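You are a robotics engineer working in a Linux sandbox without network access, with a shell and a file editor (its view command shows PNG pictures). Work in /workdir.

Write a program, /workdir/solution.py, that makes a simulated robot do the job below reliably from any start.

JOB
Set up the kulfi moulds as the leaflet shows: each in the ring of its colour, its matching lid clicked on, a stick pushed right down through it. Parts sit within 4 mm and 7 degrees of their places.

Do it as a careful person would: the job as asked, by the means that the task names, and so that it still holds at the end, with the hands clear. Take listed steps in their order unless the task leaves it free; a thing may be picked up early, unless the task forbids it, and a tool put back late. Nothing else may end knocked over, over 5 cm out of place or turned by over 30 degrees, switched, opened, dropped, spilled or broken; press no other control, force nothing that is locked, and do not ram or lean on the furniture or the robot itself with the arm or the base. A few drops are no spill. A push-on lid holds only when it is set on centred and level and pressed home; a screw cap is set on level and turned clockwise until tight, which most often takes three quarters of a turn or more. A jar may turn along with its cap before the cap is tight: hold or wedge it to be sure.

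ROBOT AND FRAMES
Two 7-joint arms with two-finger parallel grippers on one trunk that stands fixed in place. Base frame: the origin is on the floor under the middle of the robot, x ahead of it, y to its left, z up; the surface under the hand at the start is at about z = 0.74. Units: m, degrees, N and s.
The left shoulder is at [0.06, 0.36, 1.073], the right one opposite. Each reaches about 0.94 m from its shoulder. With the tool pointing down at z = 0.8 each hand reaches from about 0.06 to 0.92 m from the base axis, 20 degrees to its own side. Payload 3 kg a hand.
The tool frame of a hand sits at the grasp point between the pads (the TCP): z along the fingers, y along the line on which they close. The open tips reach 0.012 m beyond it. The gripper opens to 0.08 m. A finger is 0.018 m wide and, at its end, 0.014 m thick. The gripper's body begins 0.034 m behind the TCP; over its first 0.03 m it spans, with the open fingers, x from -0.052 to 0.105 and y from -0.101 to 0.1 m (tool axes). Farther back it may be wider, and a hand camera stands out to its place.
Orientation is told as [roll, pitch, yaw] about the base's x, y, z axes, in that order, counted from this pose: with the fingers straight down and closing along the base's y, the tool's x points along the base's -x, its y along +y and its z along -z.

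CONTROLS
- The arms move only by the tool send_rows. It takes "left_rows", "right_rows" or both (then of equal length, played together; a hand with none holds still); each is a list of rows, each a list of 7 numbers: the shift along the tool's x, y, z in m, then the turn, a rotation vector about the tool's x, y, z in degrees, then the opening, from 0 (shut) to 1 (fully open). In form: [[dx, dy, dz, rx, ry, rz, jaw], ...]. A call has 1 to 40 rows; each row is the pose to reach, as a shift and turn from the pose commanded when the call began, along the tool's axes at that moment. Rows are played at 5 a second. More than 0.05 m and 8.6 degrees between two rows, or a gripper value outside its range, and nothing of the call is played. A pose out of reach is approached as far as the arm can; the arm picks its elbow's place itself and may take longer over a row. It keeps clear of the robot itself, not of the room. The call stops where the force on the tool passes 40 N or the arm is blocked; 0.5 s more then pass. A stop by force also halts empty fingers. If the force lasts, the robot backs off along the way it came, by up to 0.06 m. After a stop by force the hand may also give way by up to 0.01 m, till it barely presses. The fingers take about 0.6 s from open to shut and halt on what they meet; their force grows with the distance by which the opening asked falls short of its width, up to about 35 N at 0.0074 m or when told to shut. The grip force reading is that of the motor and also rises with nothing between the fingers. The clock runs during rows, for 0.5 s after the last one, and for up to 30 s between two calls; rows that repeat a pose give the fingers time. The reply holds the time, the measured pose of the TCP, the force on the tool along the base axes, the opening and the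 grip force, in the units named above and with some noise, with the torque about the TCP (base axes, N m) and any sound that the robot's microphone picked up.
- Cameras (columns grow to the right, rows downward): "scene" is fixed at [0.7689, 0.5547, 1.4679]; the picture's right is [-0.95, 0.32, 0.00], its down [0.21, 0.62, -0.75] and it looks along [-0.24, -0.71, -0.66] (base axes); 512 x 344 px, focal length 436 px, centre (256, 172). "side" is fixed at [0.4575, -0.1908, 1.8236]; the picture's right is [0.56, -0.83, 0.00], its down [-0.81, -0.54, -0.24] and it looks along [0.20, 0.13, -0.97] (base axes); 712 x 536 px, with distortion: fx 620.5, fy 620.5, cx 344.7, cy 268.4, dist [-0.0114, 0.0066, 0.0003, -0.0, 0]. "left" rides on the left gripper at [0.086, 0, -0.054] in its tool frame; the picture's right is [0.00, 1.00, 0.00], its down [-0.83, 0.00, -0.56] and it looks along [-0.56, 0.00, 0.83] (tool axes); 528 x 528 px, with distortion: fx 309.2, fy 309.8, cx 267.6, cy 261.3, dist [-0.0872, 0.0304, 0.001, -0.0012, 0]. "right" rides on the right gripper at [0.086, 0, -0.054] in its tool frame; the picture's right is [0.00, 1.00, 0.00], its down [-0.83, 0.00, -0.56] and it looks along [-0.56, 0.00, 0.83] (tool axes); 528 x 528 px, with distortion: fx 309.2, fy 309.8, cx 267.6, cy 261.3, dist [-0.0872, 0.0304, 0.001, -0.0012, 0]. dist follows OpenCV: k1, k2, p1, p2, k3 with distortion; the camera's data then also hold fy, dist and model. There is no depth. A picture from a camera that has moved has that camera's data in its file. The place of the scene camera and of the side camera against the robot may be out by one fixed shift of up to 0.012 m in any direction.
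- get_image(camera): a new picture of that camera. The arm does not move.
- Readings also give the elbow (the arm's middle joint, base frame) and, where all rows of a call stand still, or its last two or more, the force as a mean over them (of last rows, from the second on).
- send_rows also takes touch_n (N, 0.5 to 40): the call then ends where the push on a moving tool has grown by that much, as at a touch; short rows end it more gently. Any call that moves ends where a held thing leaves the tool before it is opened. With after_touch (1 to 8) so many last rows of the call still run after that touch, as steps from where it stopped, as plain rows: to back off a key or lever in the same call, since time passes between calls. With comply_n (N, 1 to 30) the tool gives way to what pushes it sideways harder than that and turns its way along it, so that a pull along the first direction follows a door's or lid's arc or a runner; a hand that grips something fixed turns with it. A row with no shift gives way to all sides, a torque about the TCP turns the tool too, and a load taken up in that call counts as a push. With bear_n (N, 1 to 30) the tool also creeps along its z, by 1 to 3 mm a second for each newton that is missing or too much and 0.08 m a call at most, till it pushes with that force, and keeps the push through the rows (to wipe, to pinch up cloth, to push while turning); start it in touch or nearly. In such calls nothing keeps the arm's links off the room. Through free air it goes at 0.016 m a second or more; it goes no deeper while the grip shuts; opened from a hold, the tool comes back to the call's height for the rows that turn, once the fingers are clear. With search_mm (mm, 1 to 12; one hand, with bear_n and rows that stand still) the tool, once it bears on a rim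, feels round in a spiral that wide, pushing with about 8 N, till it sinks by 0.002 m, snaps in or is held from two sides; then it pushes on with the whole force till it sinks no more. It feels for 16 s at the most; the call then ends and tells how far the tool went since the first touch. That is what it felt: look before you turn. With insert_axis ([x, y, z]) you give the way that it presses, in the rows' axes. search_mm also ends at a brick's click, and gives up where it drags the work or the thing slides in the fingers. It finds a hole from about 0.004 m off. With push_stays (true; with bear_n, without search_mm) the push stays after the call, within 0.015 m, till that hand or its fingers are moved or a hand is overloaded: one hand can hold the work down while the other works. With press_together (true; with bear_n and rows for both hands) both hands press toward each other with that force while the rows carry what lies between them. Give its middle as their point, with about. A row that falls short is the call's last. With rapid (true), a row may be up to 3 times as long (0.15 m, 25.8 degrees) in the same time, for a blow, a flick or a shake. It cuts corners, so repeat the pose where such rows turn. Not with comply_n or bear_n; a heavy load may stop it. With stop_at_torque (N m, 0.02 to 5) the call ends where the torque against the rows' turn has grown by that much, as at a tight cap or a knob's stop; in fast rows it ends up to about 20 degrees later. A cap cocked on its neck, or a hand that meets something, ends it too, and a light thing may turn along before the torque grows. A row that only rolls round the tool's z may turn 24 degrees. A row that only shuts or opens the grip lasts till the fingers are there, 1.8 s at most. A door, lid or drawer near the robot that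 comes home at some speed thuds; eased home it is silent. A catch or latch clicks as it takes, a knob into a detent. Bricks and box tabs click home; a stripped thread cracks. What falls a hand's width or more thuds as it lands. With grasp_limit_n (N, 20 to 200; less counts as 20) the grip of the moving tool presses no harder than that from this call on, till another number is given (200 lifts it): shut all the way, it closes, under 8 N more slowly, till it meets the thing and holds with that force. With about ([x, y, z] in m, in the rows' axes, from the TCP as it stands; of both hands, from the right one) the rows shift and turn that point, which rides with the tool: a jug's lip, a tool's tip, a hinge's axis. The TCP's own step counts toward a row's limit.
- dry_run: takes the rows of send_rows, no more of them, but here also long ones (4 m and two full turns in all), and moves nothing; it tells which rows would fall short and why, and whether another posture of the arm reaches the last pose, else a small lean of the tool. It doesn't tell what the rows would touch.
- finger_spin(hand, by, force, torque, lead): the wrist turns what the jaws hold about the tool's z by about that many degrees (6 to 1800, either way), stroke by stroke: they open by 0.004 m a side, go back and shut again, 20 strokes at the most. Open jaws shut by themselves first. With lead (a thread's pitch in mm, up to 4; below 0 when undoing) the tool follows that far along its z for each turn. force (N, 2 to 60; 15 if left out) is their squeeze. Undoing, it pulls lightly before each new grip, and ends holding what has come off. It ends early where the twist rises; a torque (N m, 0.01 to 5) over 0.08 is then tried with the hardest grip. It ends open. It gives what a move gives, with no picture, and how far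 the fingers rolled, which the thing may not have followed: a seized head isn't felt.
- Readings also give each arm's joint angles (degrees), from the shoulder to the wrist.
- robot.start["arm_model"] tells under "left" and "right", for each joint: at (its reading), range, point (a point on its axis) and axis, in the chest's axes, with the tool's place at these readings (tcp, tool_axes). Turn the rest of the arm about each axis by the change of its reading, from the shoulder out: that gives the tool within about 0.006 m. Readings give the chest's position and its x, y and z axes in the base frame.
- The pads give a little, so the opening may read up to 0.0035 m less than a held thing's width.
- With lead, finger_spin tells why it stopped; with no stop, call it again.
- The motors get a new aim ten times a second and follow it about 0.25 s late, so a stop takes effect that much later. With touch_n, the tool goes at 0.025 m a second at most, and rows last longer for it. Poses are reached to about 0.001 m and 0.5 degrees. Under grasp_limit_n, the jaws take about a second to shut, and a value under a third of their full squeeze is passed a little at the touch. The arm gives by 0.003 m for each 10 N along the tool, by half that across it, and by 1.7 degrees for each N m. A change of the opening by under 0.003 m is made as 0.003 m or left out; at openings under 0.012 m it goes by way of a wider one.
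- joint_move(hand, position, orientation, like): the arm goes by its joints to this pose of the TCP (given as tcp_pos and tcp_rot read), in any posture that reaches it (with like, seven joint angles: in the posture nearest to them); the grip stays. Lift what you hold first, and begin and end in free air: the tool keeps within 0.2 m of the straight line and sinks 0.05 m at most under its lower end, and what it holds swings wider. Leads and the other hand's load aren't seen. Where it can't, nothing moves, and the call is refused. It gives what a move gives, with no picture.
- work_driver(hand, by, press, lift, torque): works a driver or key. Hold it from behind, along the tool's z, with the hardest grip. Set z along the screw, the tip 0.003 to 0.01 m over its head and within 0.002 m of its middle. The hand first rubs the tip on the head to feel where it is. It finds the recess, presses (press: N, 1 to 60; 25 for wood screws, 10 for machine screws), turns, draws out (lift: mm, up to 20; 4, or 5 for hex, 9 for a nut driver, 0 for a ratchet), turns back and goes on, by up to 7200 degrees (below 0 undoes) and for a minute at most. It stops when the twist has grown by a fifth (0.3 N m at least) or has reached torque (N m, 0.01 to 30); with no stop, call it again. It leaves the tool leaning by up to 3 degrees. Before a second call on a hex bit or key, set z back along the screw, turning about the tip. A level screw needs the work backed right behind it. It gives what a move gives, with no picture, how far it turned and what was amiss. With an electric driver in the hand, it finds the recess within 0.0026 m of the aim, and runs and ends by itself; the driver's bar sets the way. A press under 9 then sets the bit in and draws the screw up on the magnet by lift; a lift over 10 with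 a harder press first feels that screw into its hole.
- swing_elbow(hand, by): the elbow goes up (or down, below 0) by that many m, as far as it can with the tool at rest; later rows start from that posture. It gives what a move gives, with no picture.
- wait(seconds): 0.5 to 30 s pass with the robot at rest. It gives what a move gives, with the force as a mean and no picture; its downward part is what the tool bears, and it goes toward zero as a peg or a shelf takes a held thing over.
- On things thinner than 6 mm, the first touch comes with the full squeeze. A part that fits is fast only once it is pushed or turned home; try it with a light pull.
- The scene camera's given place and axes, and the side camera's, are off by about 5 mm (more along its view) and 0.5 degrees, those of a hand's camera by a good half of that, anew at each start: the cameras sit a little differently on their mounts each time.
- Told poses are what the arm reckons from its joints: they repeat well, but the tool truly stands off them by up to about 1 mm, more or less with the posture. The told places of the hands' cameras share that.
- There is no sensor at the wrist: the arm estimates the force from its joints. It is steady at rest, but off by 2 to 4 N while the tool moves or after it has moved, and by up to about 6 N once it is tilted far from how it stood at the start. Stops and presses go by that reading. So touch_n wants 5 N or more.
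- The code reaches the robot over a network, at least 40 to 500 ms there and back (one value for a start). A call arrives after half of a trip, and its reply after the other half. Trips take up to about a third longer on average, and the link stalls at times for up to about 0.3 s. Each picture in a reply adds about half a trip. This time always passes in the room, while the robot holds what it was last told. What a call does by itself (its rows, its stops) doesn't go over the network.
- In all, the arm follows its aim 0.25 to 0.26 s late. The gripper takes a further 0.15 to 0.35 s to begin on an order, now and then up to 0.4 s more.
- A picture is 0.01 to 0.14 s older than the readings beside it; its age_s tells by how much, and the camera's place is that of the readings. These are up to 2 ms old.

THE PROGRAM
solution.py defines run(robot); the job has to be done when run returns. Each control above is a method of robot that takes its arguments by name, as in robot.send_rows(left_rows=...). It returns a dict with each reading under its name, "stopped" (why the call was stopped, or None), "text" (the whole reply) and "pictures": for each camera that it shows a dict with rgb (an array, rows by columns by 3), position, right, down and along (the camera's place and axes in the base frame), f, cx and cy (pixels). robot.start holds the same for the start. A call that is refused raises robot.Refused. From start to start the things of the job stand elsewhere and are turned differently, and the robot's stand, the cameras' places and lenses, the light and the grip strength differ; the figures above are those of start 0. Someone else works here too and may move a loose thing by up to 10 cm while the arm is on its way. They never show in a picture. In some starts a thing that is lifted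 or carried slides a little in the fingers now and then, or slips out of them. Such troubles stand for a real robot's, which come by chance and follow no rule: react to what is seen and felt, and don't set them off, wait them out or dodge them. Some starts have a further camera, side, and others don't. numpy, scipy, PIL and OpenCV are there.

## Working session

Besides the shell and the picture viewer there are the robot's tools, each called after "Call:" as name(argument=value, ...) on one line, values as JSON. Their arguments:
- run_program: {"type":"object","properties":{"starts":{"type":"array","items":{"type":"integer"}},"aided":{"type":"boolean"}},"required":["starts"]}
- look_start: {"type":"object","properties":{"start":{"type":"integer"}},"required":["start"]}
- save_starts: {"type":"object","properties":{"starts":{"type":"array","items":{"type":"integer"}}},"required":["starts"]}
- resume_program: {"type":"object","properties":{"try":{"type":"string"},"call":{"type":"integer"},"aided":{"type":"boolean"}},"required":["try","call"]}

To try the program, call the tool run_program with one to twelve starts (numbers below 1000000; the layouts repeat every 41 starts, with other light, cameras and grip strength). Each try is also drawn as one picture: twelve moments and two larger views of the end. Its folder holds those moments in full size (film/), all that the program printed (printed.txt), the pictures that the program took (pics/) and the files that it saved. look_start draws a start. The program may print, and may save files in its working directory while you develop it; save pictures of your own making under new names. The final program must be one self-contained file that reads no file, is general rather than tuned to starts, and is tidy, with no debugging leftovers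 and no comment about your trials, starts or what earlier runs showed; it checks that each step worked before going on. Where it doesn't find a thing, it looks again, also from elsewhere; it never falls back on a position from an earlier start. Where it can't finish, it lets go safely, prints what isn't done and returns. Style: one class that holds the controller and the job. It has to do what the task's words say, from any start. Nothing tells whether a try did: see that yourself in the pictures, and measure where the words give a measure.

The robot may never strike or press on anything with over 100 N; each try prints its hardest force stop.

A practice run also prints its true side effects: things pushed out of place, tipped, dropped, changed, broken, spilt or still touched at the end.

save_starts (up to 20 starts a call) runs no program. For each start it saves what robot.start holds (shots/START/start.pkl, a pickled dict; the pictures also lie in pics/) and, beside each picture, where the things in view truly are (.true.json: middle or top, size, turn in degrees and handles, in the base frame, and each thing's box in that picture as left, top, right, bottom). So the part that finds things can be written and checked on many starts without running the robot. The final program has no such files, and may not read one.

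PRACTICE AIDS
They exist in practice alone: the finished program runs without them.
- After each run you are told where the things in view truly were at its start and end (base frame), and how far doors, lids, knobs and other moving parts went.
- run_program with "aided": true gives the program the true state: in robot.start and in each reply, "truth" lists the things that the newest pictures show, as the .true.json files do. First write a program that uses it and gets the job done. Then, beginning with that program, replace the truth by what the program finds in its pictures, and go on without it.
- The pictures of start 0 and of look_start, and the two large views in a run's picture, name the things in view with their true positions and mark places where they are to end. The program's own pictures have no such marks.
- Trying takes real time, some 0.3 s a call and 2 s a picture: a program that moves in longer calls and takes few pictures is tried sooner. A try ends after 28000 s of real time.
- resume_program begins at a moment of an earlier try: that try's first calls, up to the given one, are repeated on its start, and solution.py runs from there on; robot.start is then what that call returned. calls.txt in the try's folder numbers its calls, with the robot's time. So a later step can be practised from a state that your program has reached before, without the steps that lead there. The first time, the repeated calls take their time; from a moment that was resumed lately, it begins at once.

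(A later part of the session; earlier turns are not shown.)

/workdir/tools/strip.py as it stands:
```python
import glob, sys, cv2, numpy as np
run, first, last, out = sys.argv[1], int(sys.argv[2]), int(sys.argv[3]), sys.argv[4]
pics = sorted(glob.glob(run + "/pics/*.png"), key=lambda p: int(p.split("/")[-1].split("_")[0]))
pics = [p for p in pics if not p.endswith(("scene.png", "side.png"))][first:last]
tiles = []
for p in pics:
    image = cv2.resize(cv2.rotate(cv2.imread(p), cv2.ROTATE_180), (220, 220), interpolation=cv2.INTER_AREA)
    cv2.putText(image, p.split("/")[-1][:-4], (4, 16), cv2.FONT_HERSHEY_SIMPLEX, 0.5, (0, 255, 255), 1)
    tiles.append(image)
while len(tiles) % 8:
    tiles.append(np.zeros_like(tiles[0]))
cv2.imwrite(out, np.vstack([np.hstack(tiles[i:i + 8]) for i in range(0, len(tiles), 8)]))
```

View /workdir/view/s77.png

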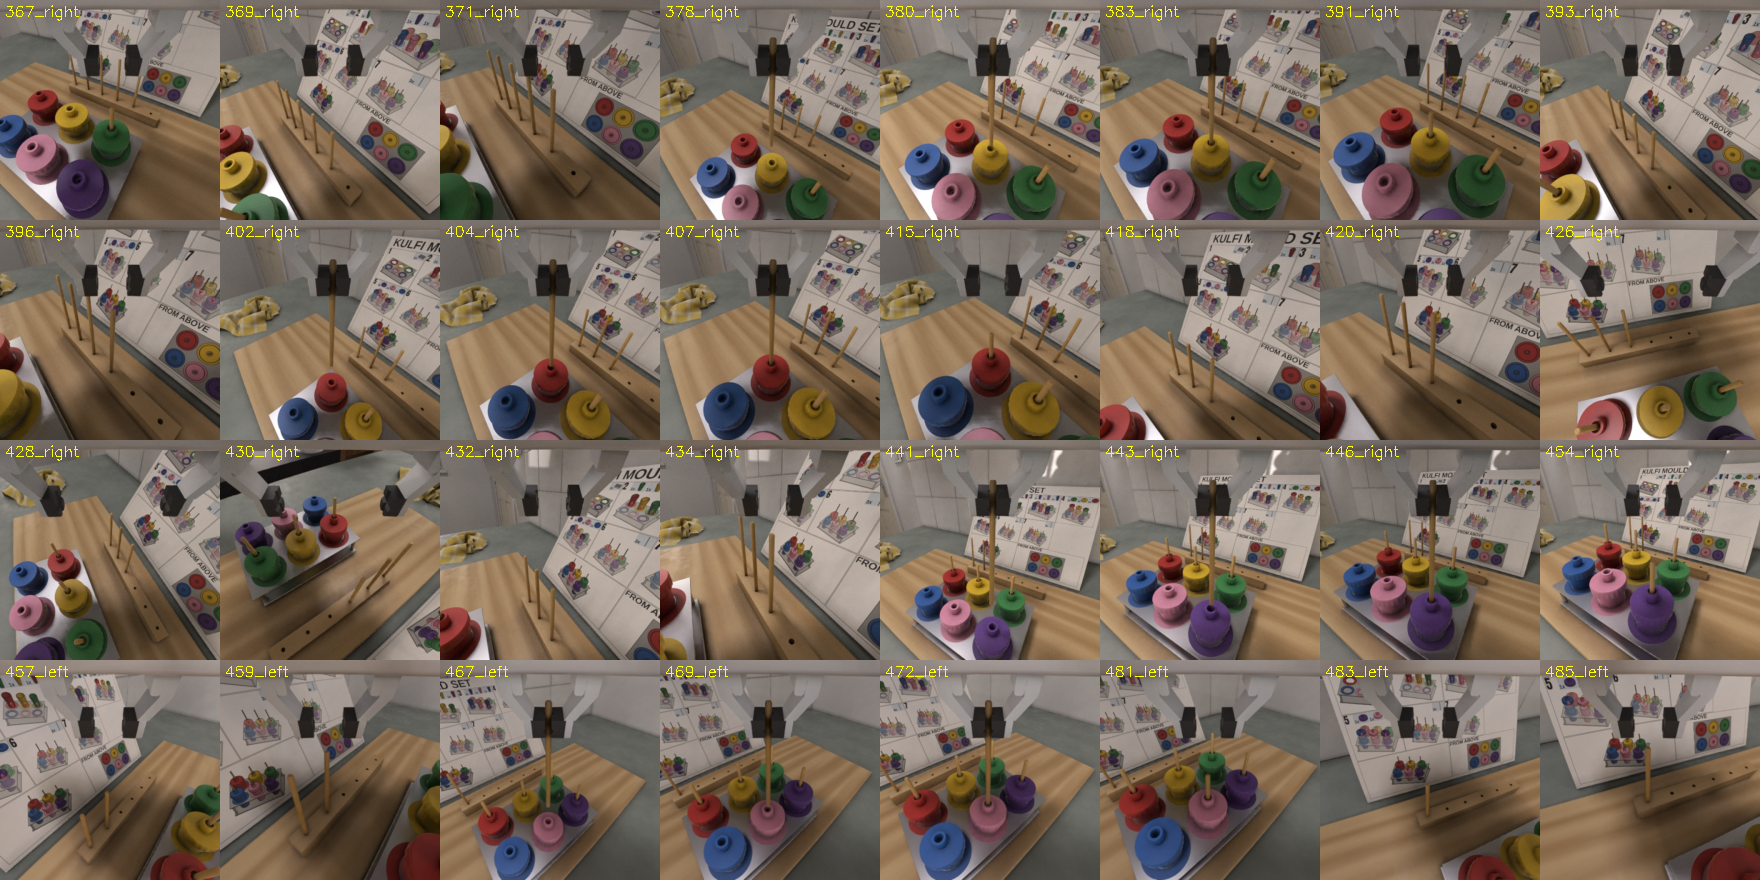

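View /workdir/view/s71.png

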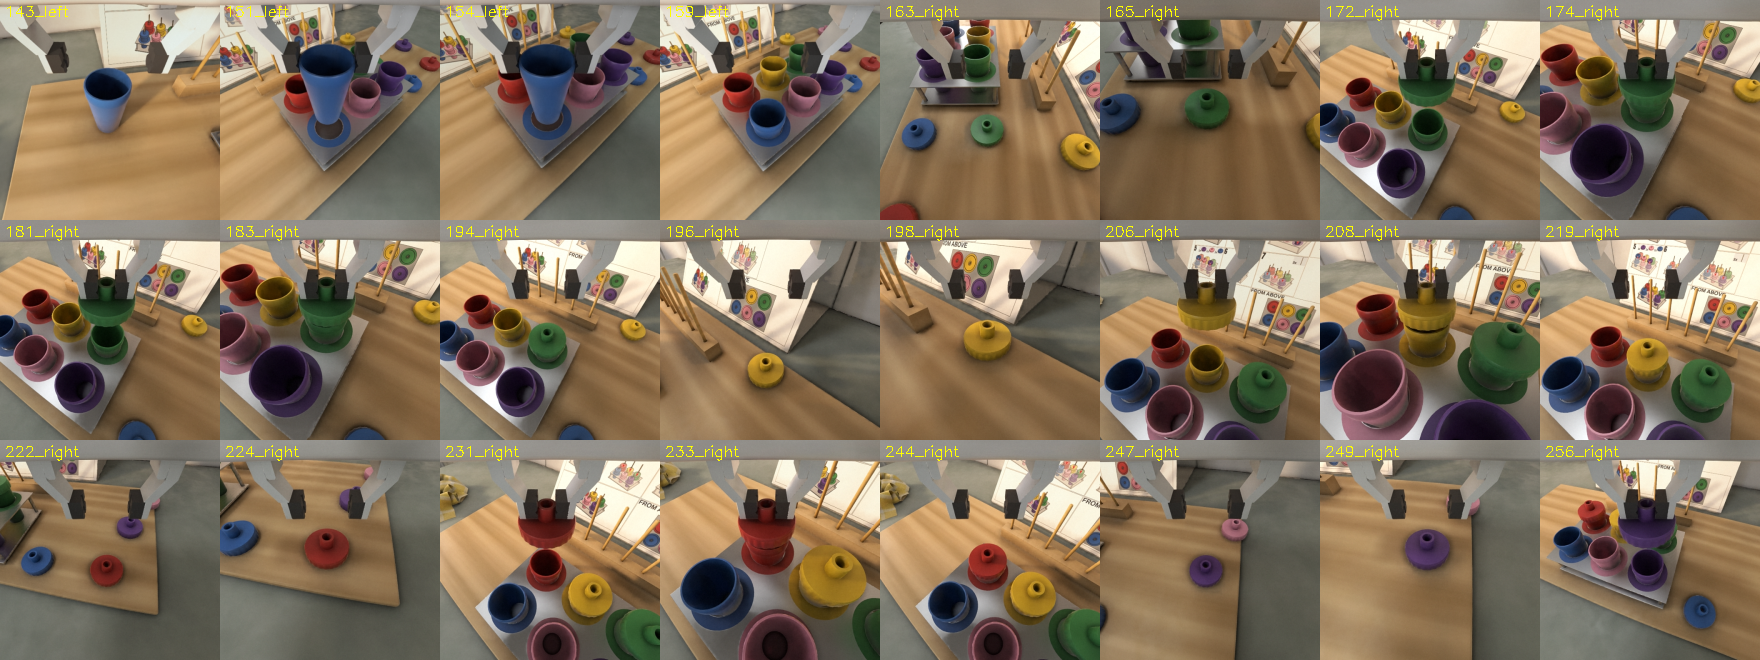

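```bash
cd /workdir; for s in 40 68 69 70 71 72 73 74 75 76 77 78; do echo -n "$s pics $(ls runs/027_start$s/pics/*.png | wc -l): "; ls runs/027_start$s/pics/*.png | xargs -n1 basename | grep -v -E "scene|side" | sed 's/.*_//; s/.png//' | cut -c1 | uniq -c | awk '{printf "%s%s ", $1, $2}'; echo; done
for s in 68 73 76 77; do python3 tools/strip.py runs/027_start$s 10 58 view/m$s.png; done
```

```text
40 pics 113: 1l 6r 35l 54r 15l 
68 pics 131: 1l 6r 17l 3r 33l 48r 21l 
69 pics 114: 1l 6r 35l 48r 22l 
70 pics 113: 1l 6r 35l 69r 
71 pics 115: 1l 6r 35l 56r 15l 
72 pics 114: 1l 6r 35l 60r 10l 
73 pics 127: 1l 6r 40l 69r 9l 
74 pics 113: 1l 6r 35l 60r 9l 
75 pics 114: 1l 6r 21l 5r 10l 69r 
76 pics 134: 1l 6r 17l 3r 33l 63r 9l 
77 pics 129: 1l 6r 35l 6r 5l 59r 15l 
78 pics 113: 1l 6r 35l 60r 9l 
```

View /workdir/view/m68.png

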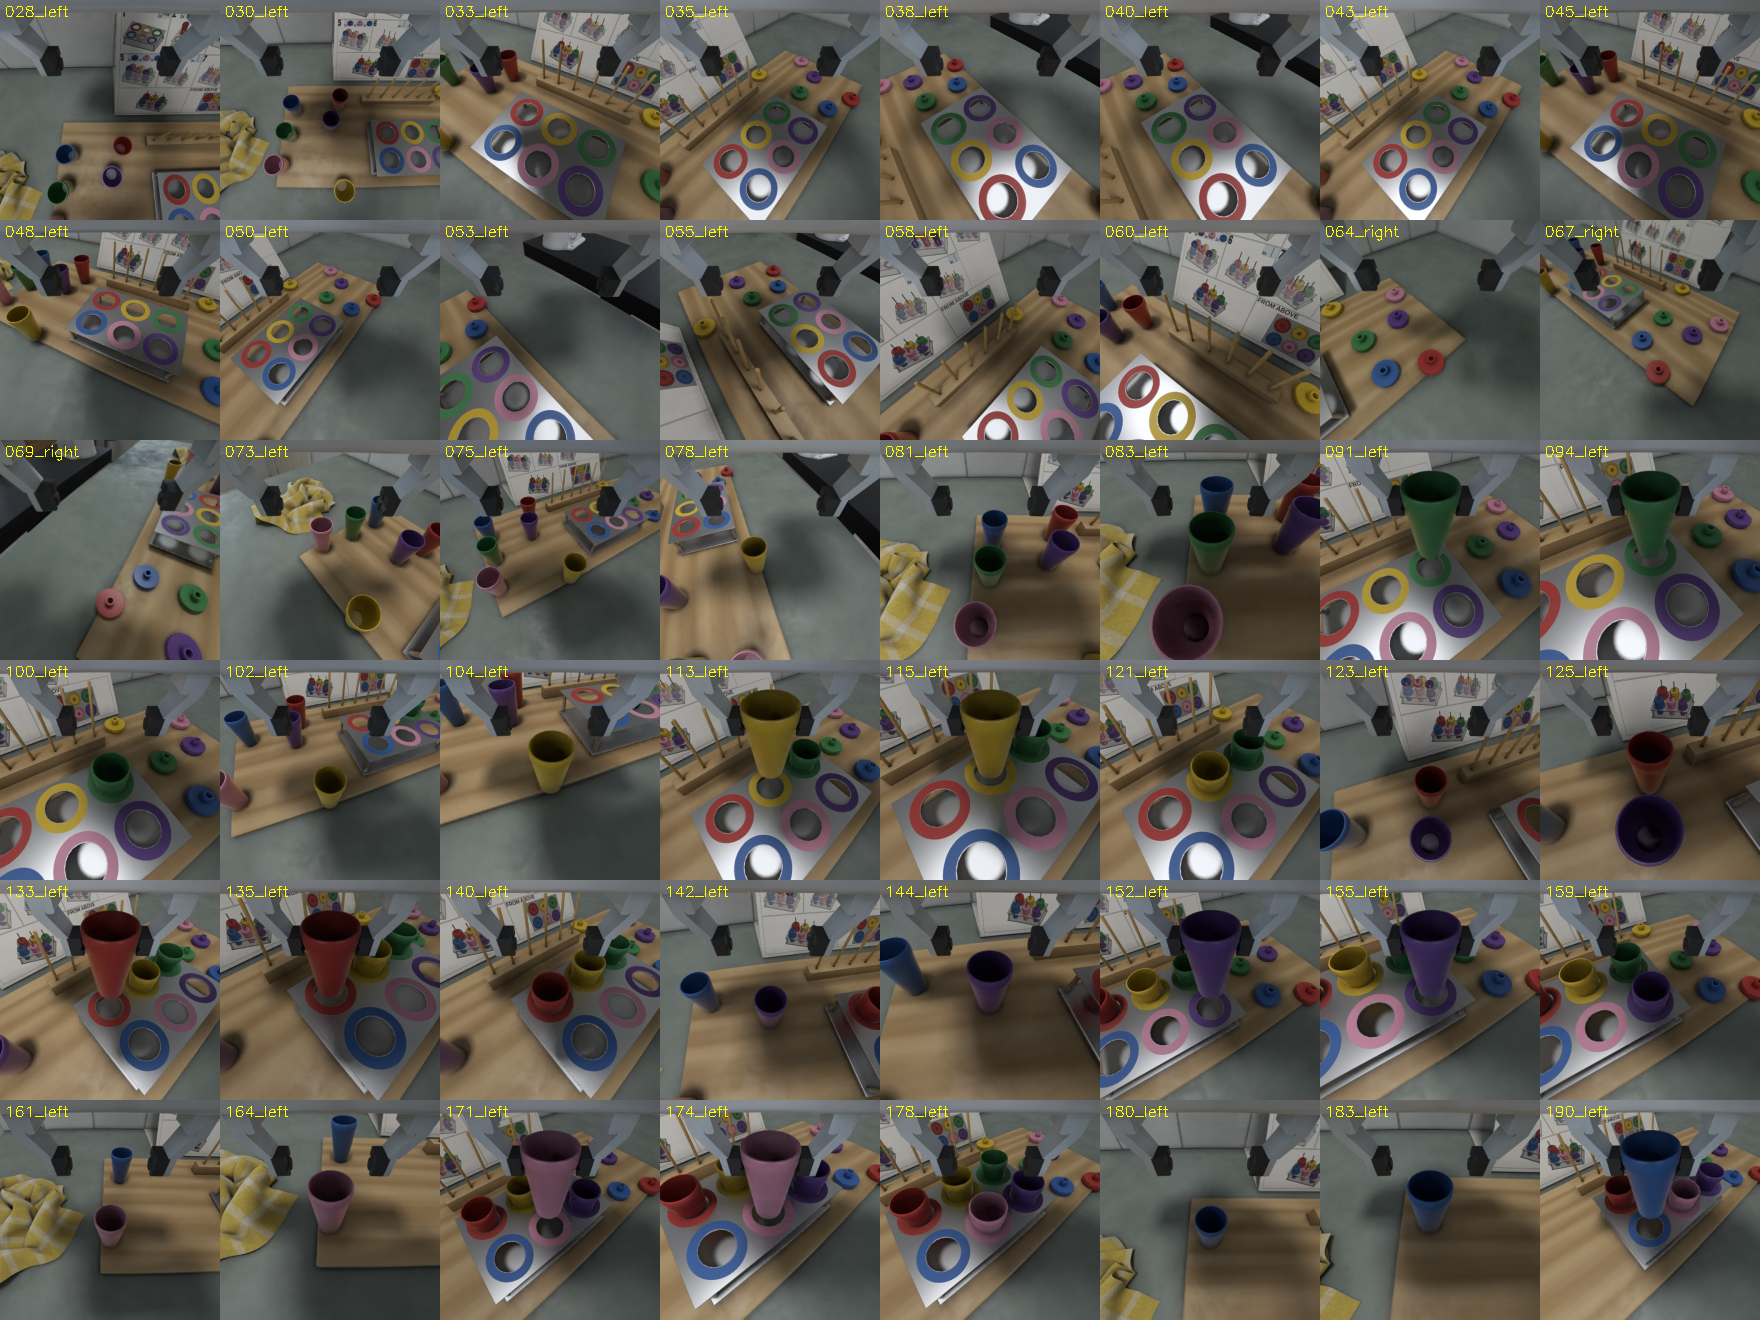

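View /workdir/view/m76.png

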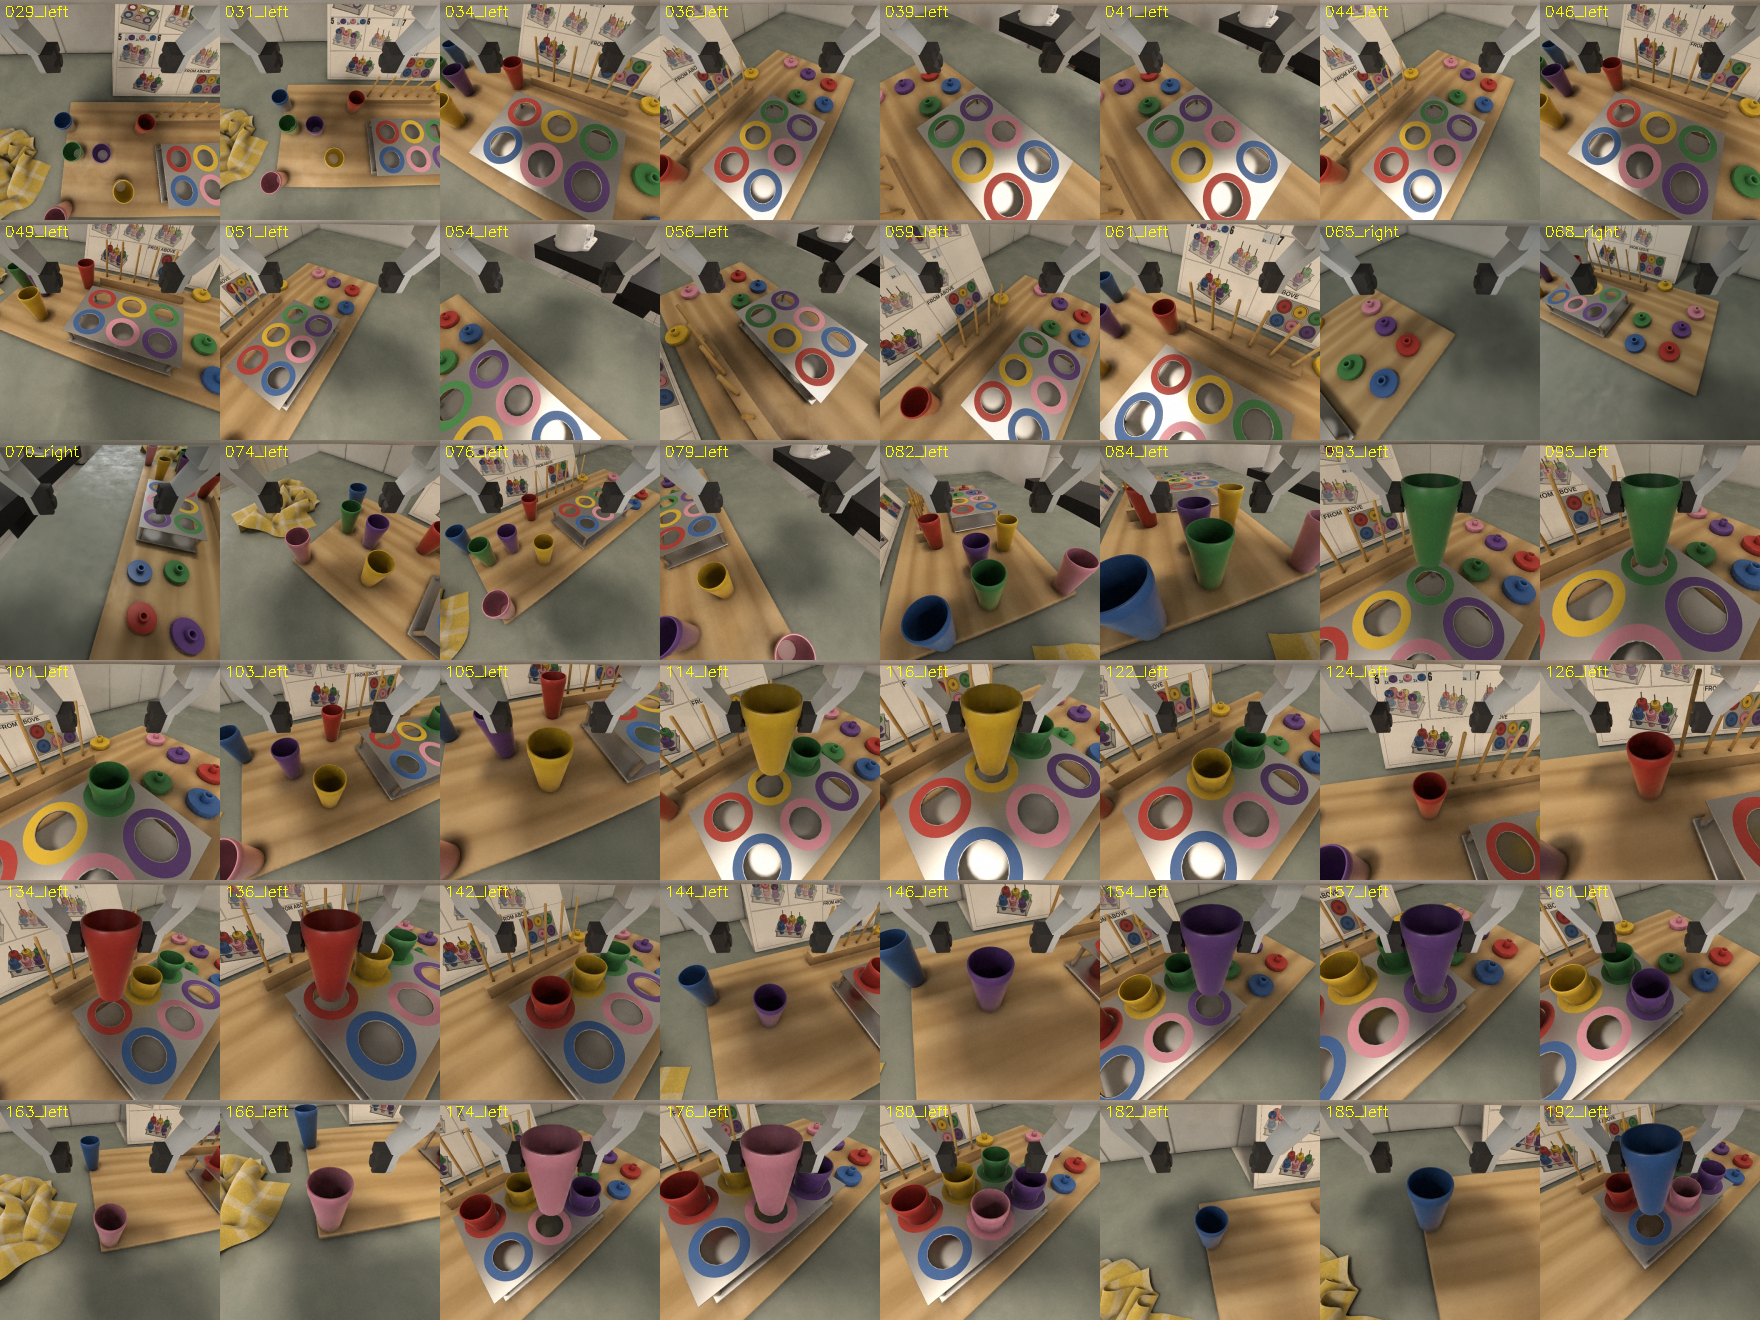

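```bash
cd /workdir; python3 tools/strip.py runs/027_start73 10 74 view/a73.png; python3 tools/strip.py runs/027_start75 12 44 view/a75.png; python3 tools/strip.py runs/027_start77 36 68 view/a77.png; python3 -c "
import cv2, numpy as np
cv2.imwrite('view/a7577.png', np.vstack([cv2.imread('view/a75.png'), cv2.imread('view/a77.png')]))"
```

```text
(no output)
```

View /workdir/view/a73.png

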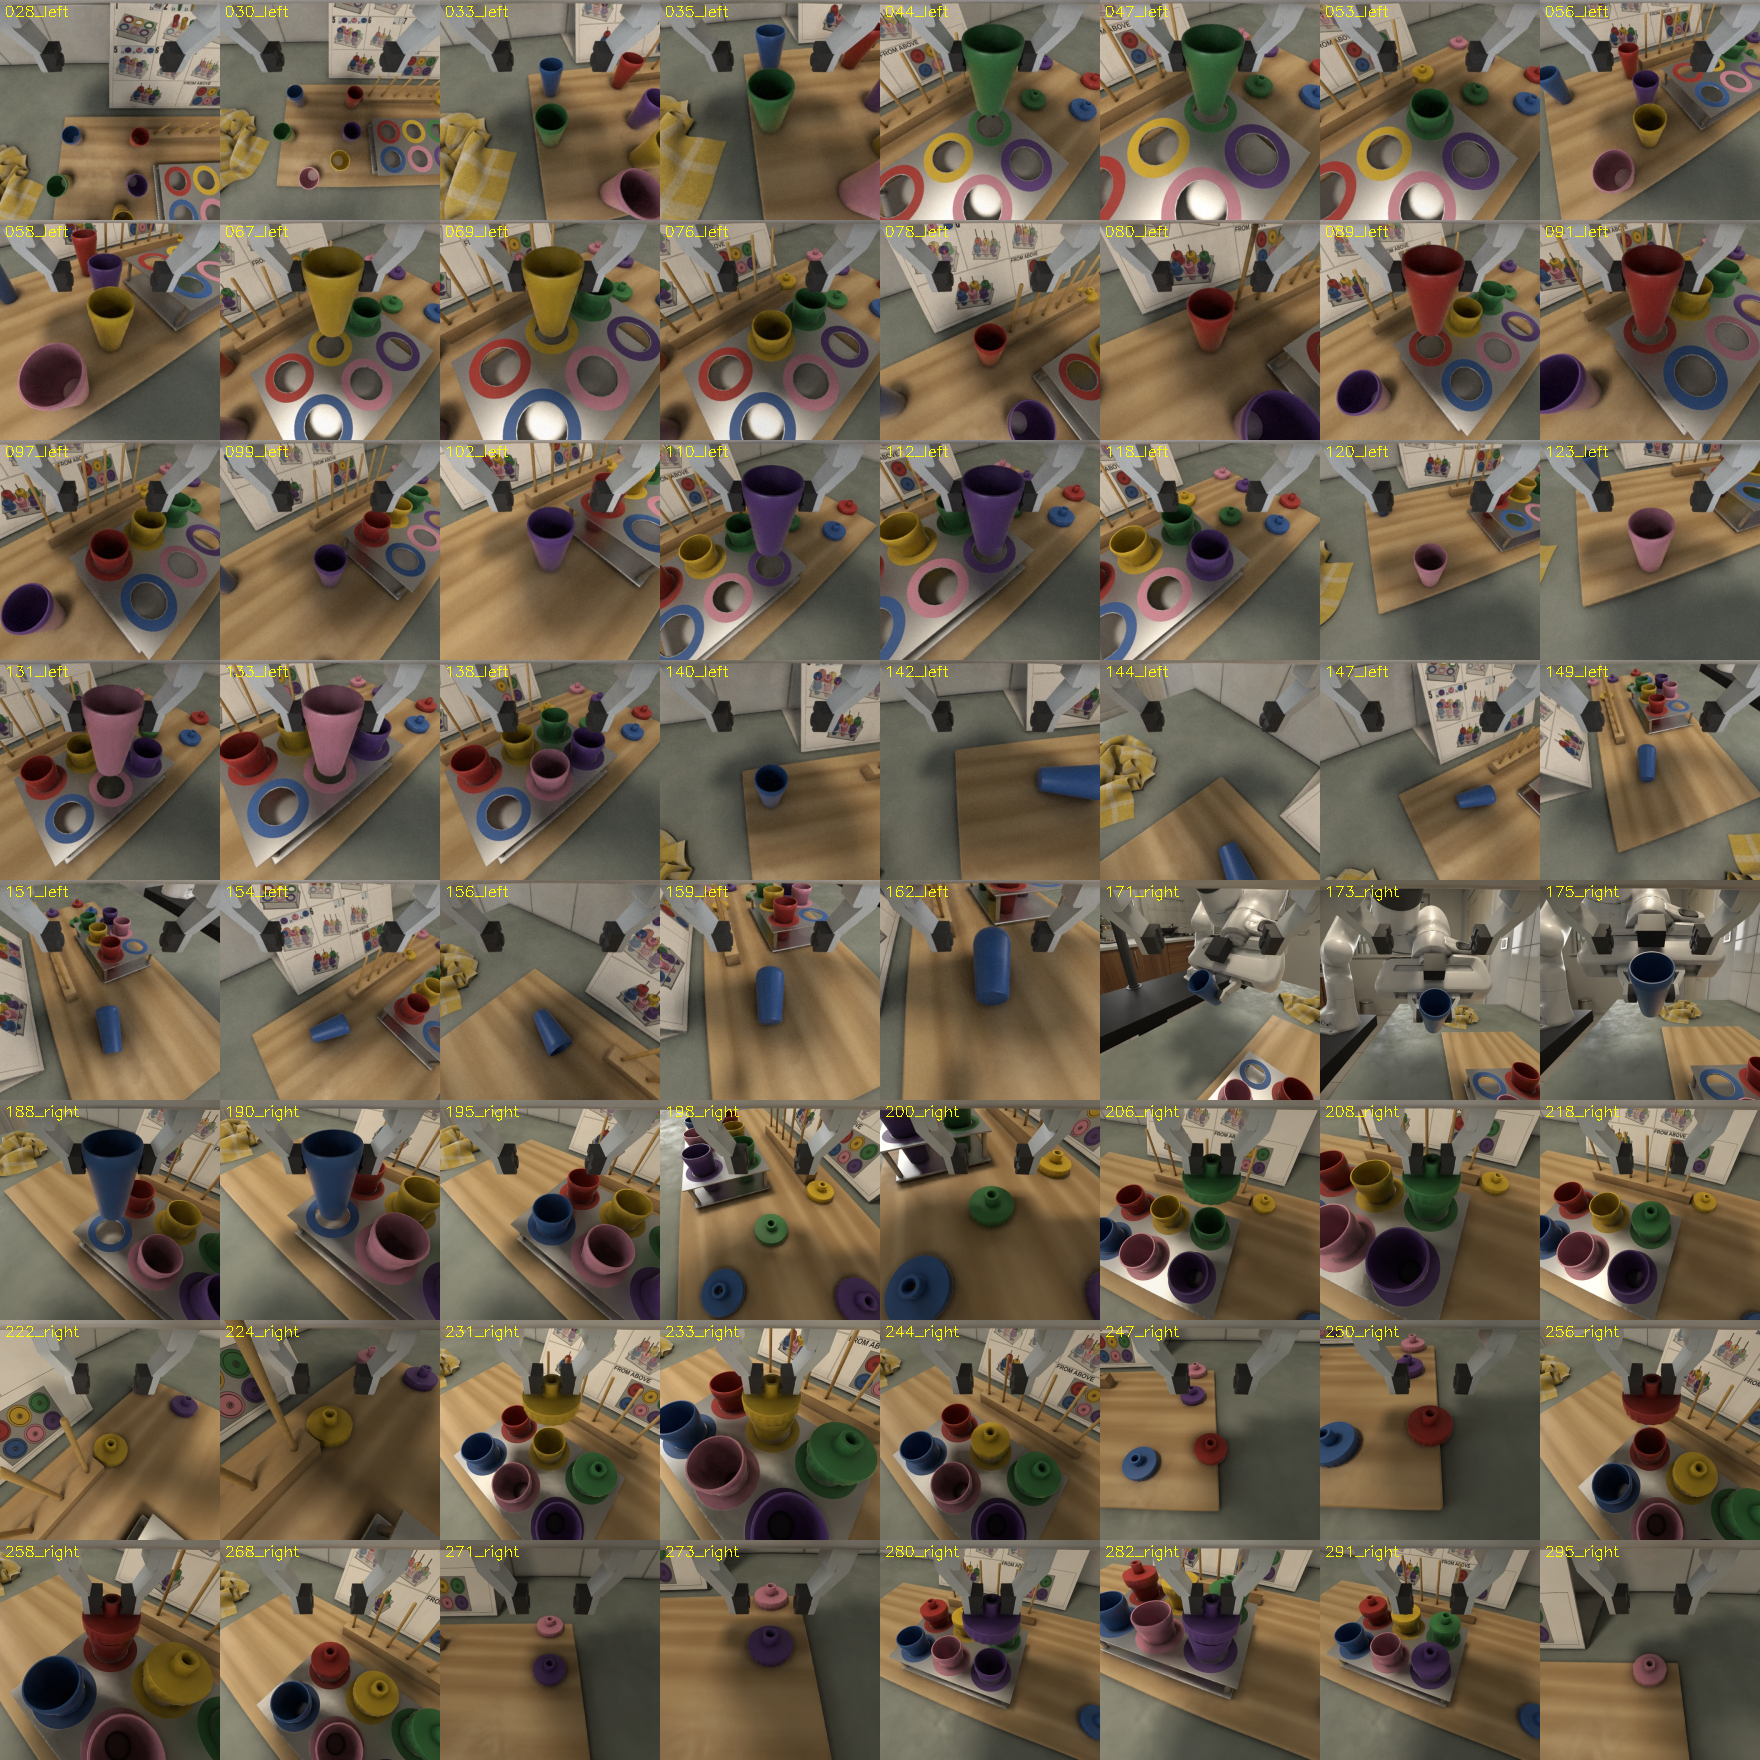

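View /workdir/view/a7577.png

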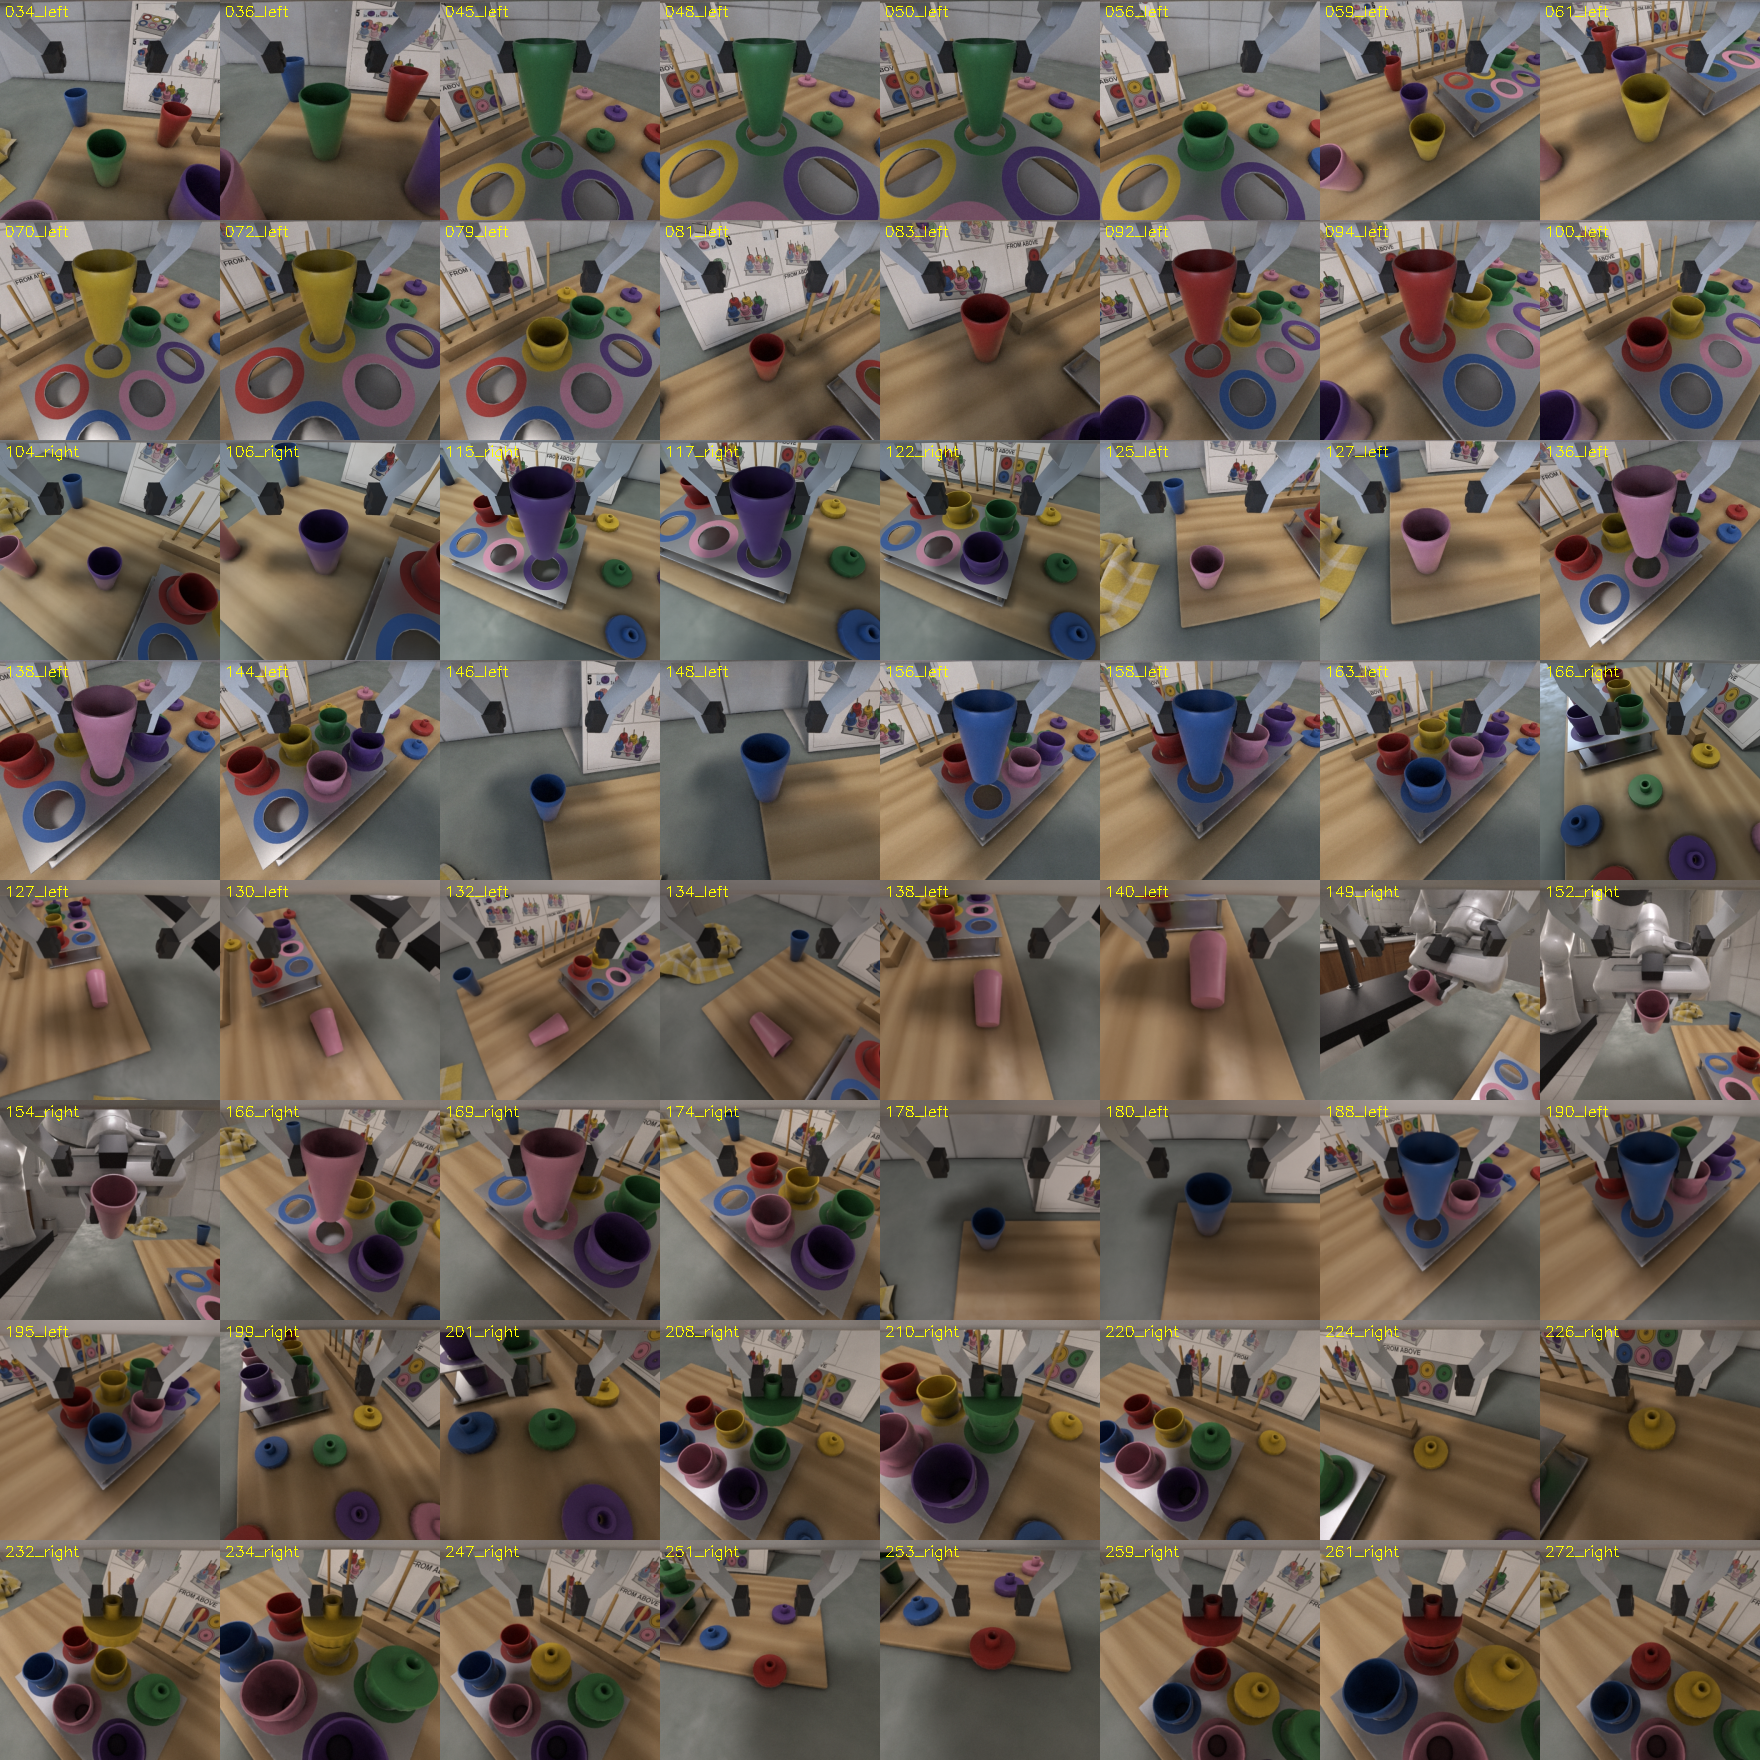

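```bash
cd /workdir; md5sum solution.py runs/027_start*/solution.py | awk '{print $1}' | uniq -c; grep -n -E "open\(|pickle|imread|imwrite|truth|debug|TODO|np\.load|np\.save" solution.py; grep -n "print(" solution.py
```

```text
     13 57581cc8bba4c1a81c4843e2af5eb34c
1904:            print(f"Setback: {setback}")
1930:        print("Not done: " + ", ".join(missing) if missing else "All six moulds are set up.")
```

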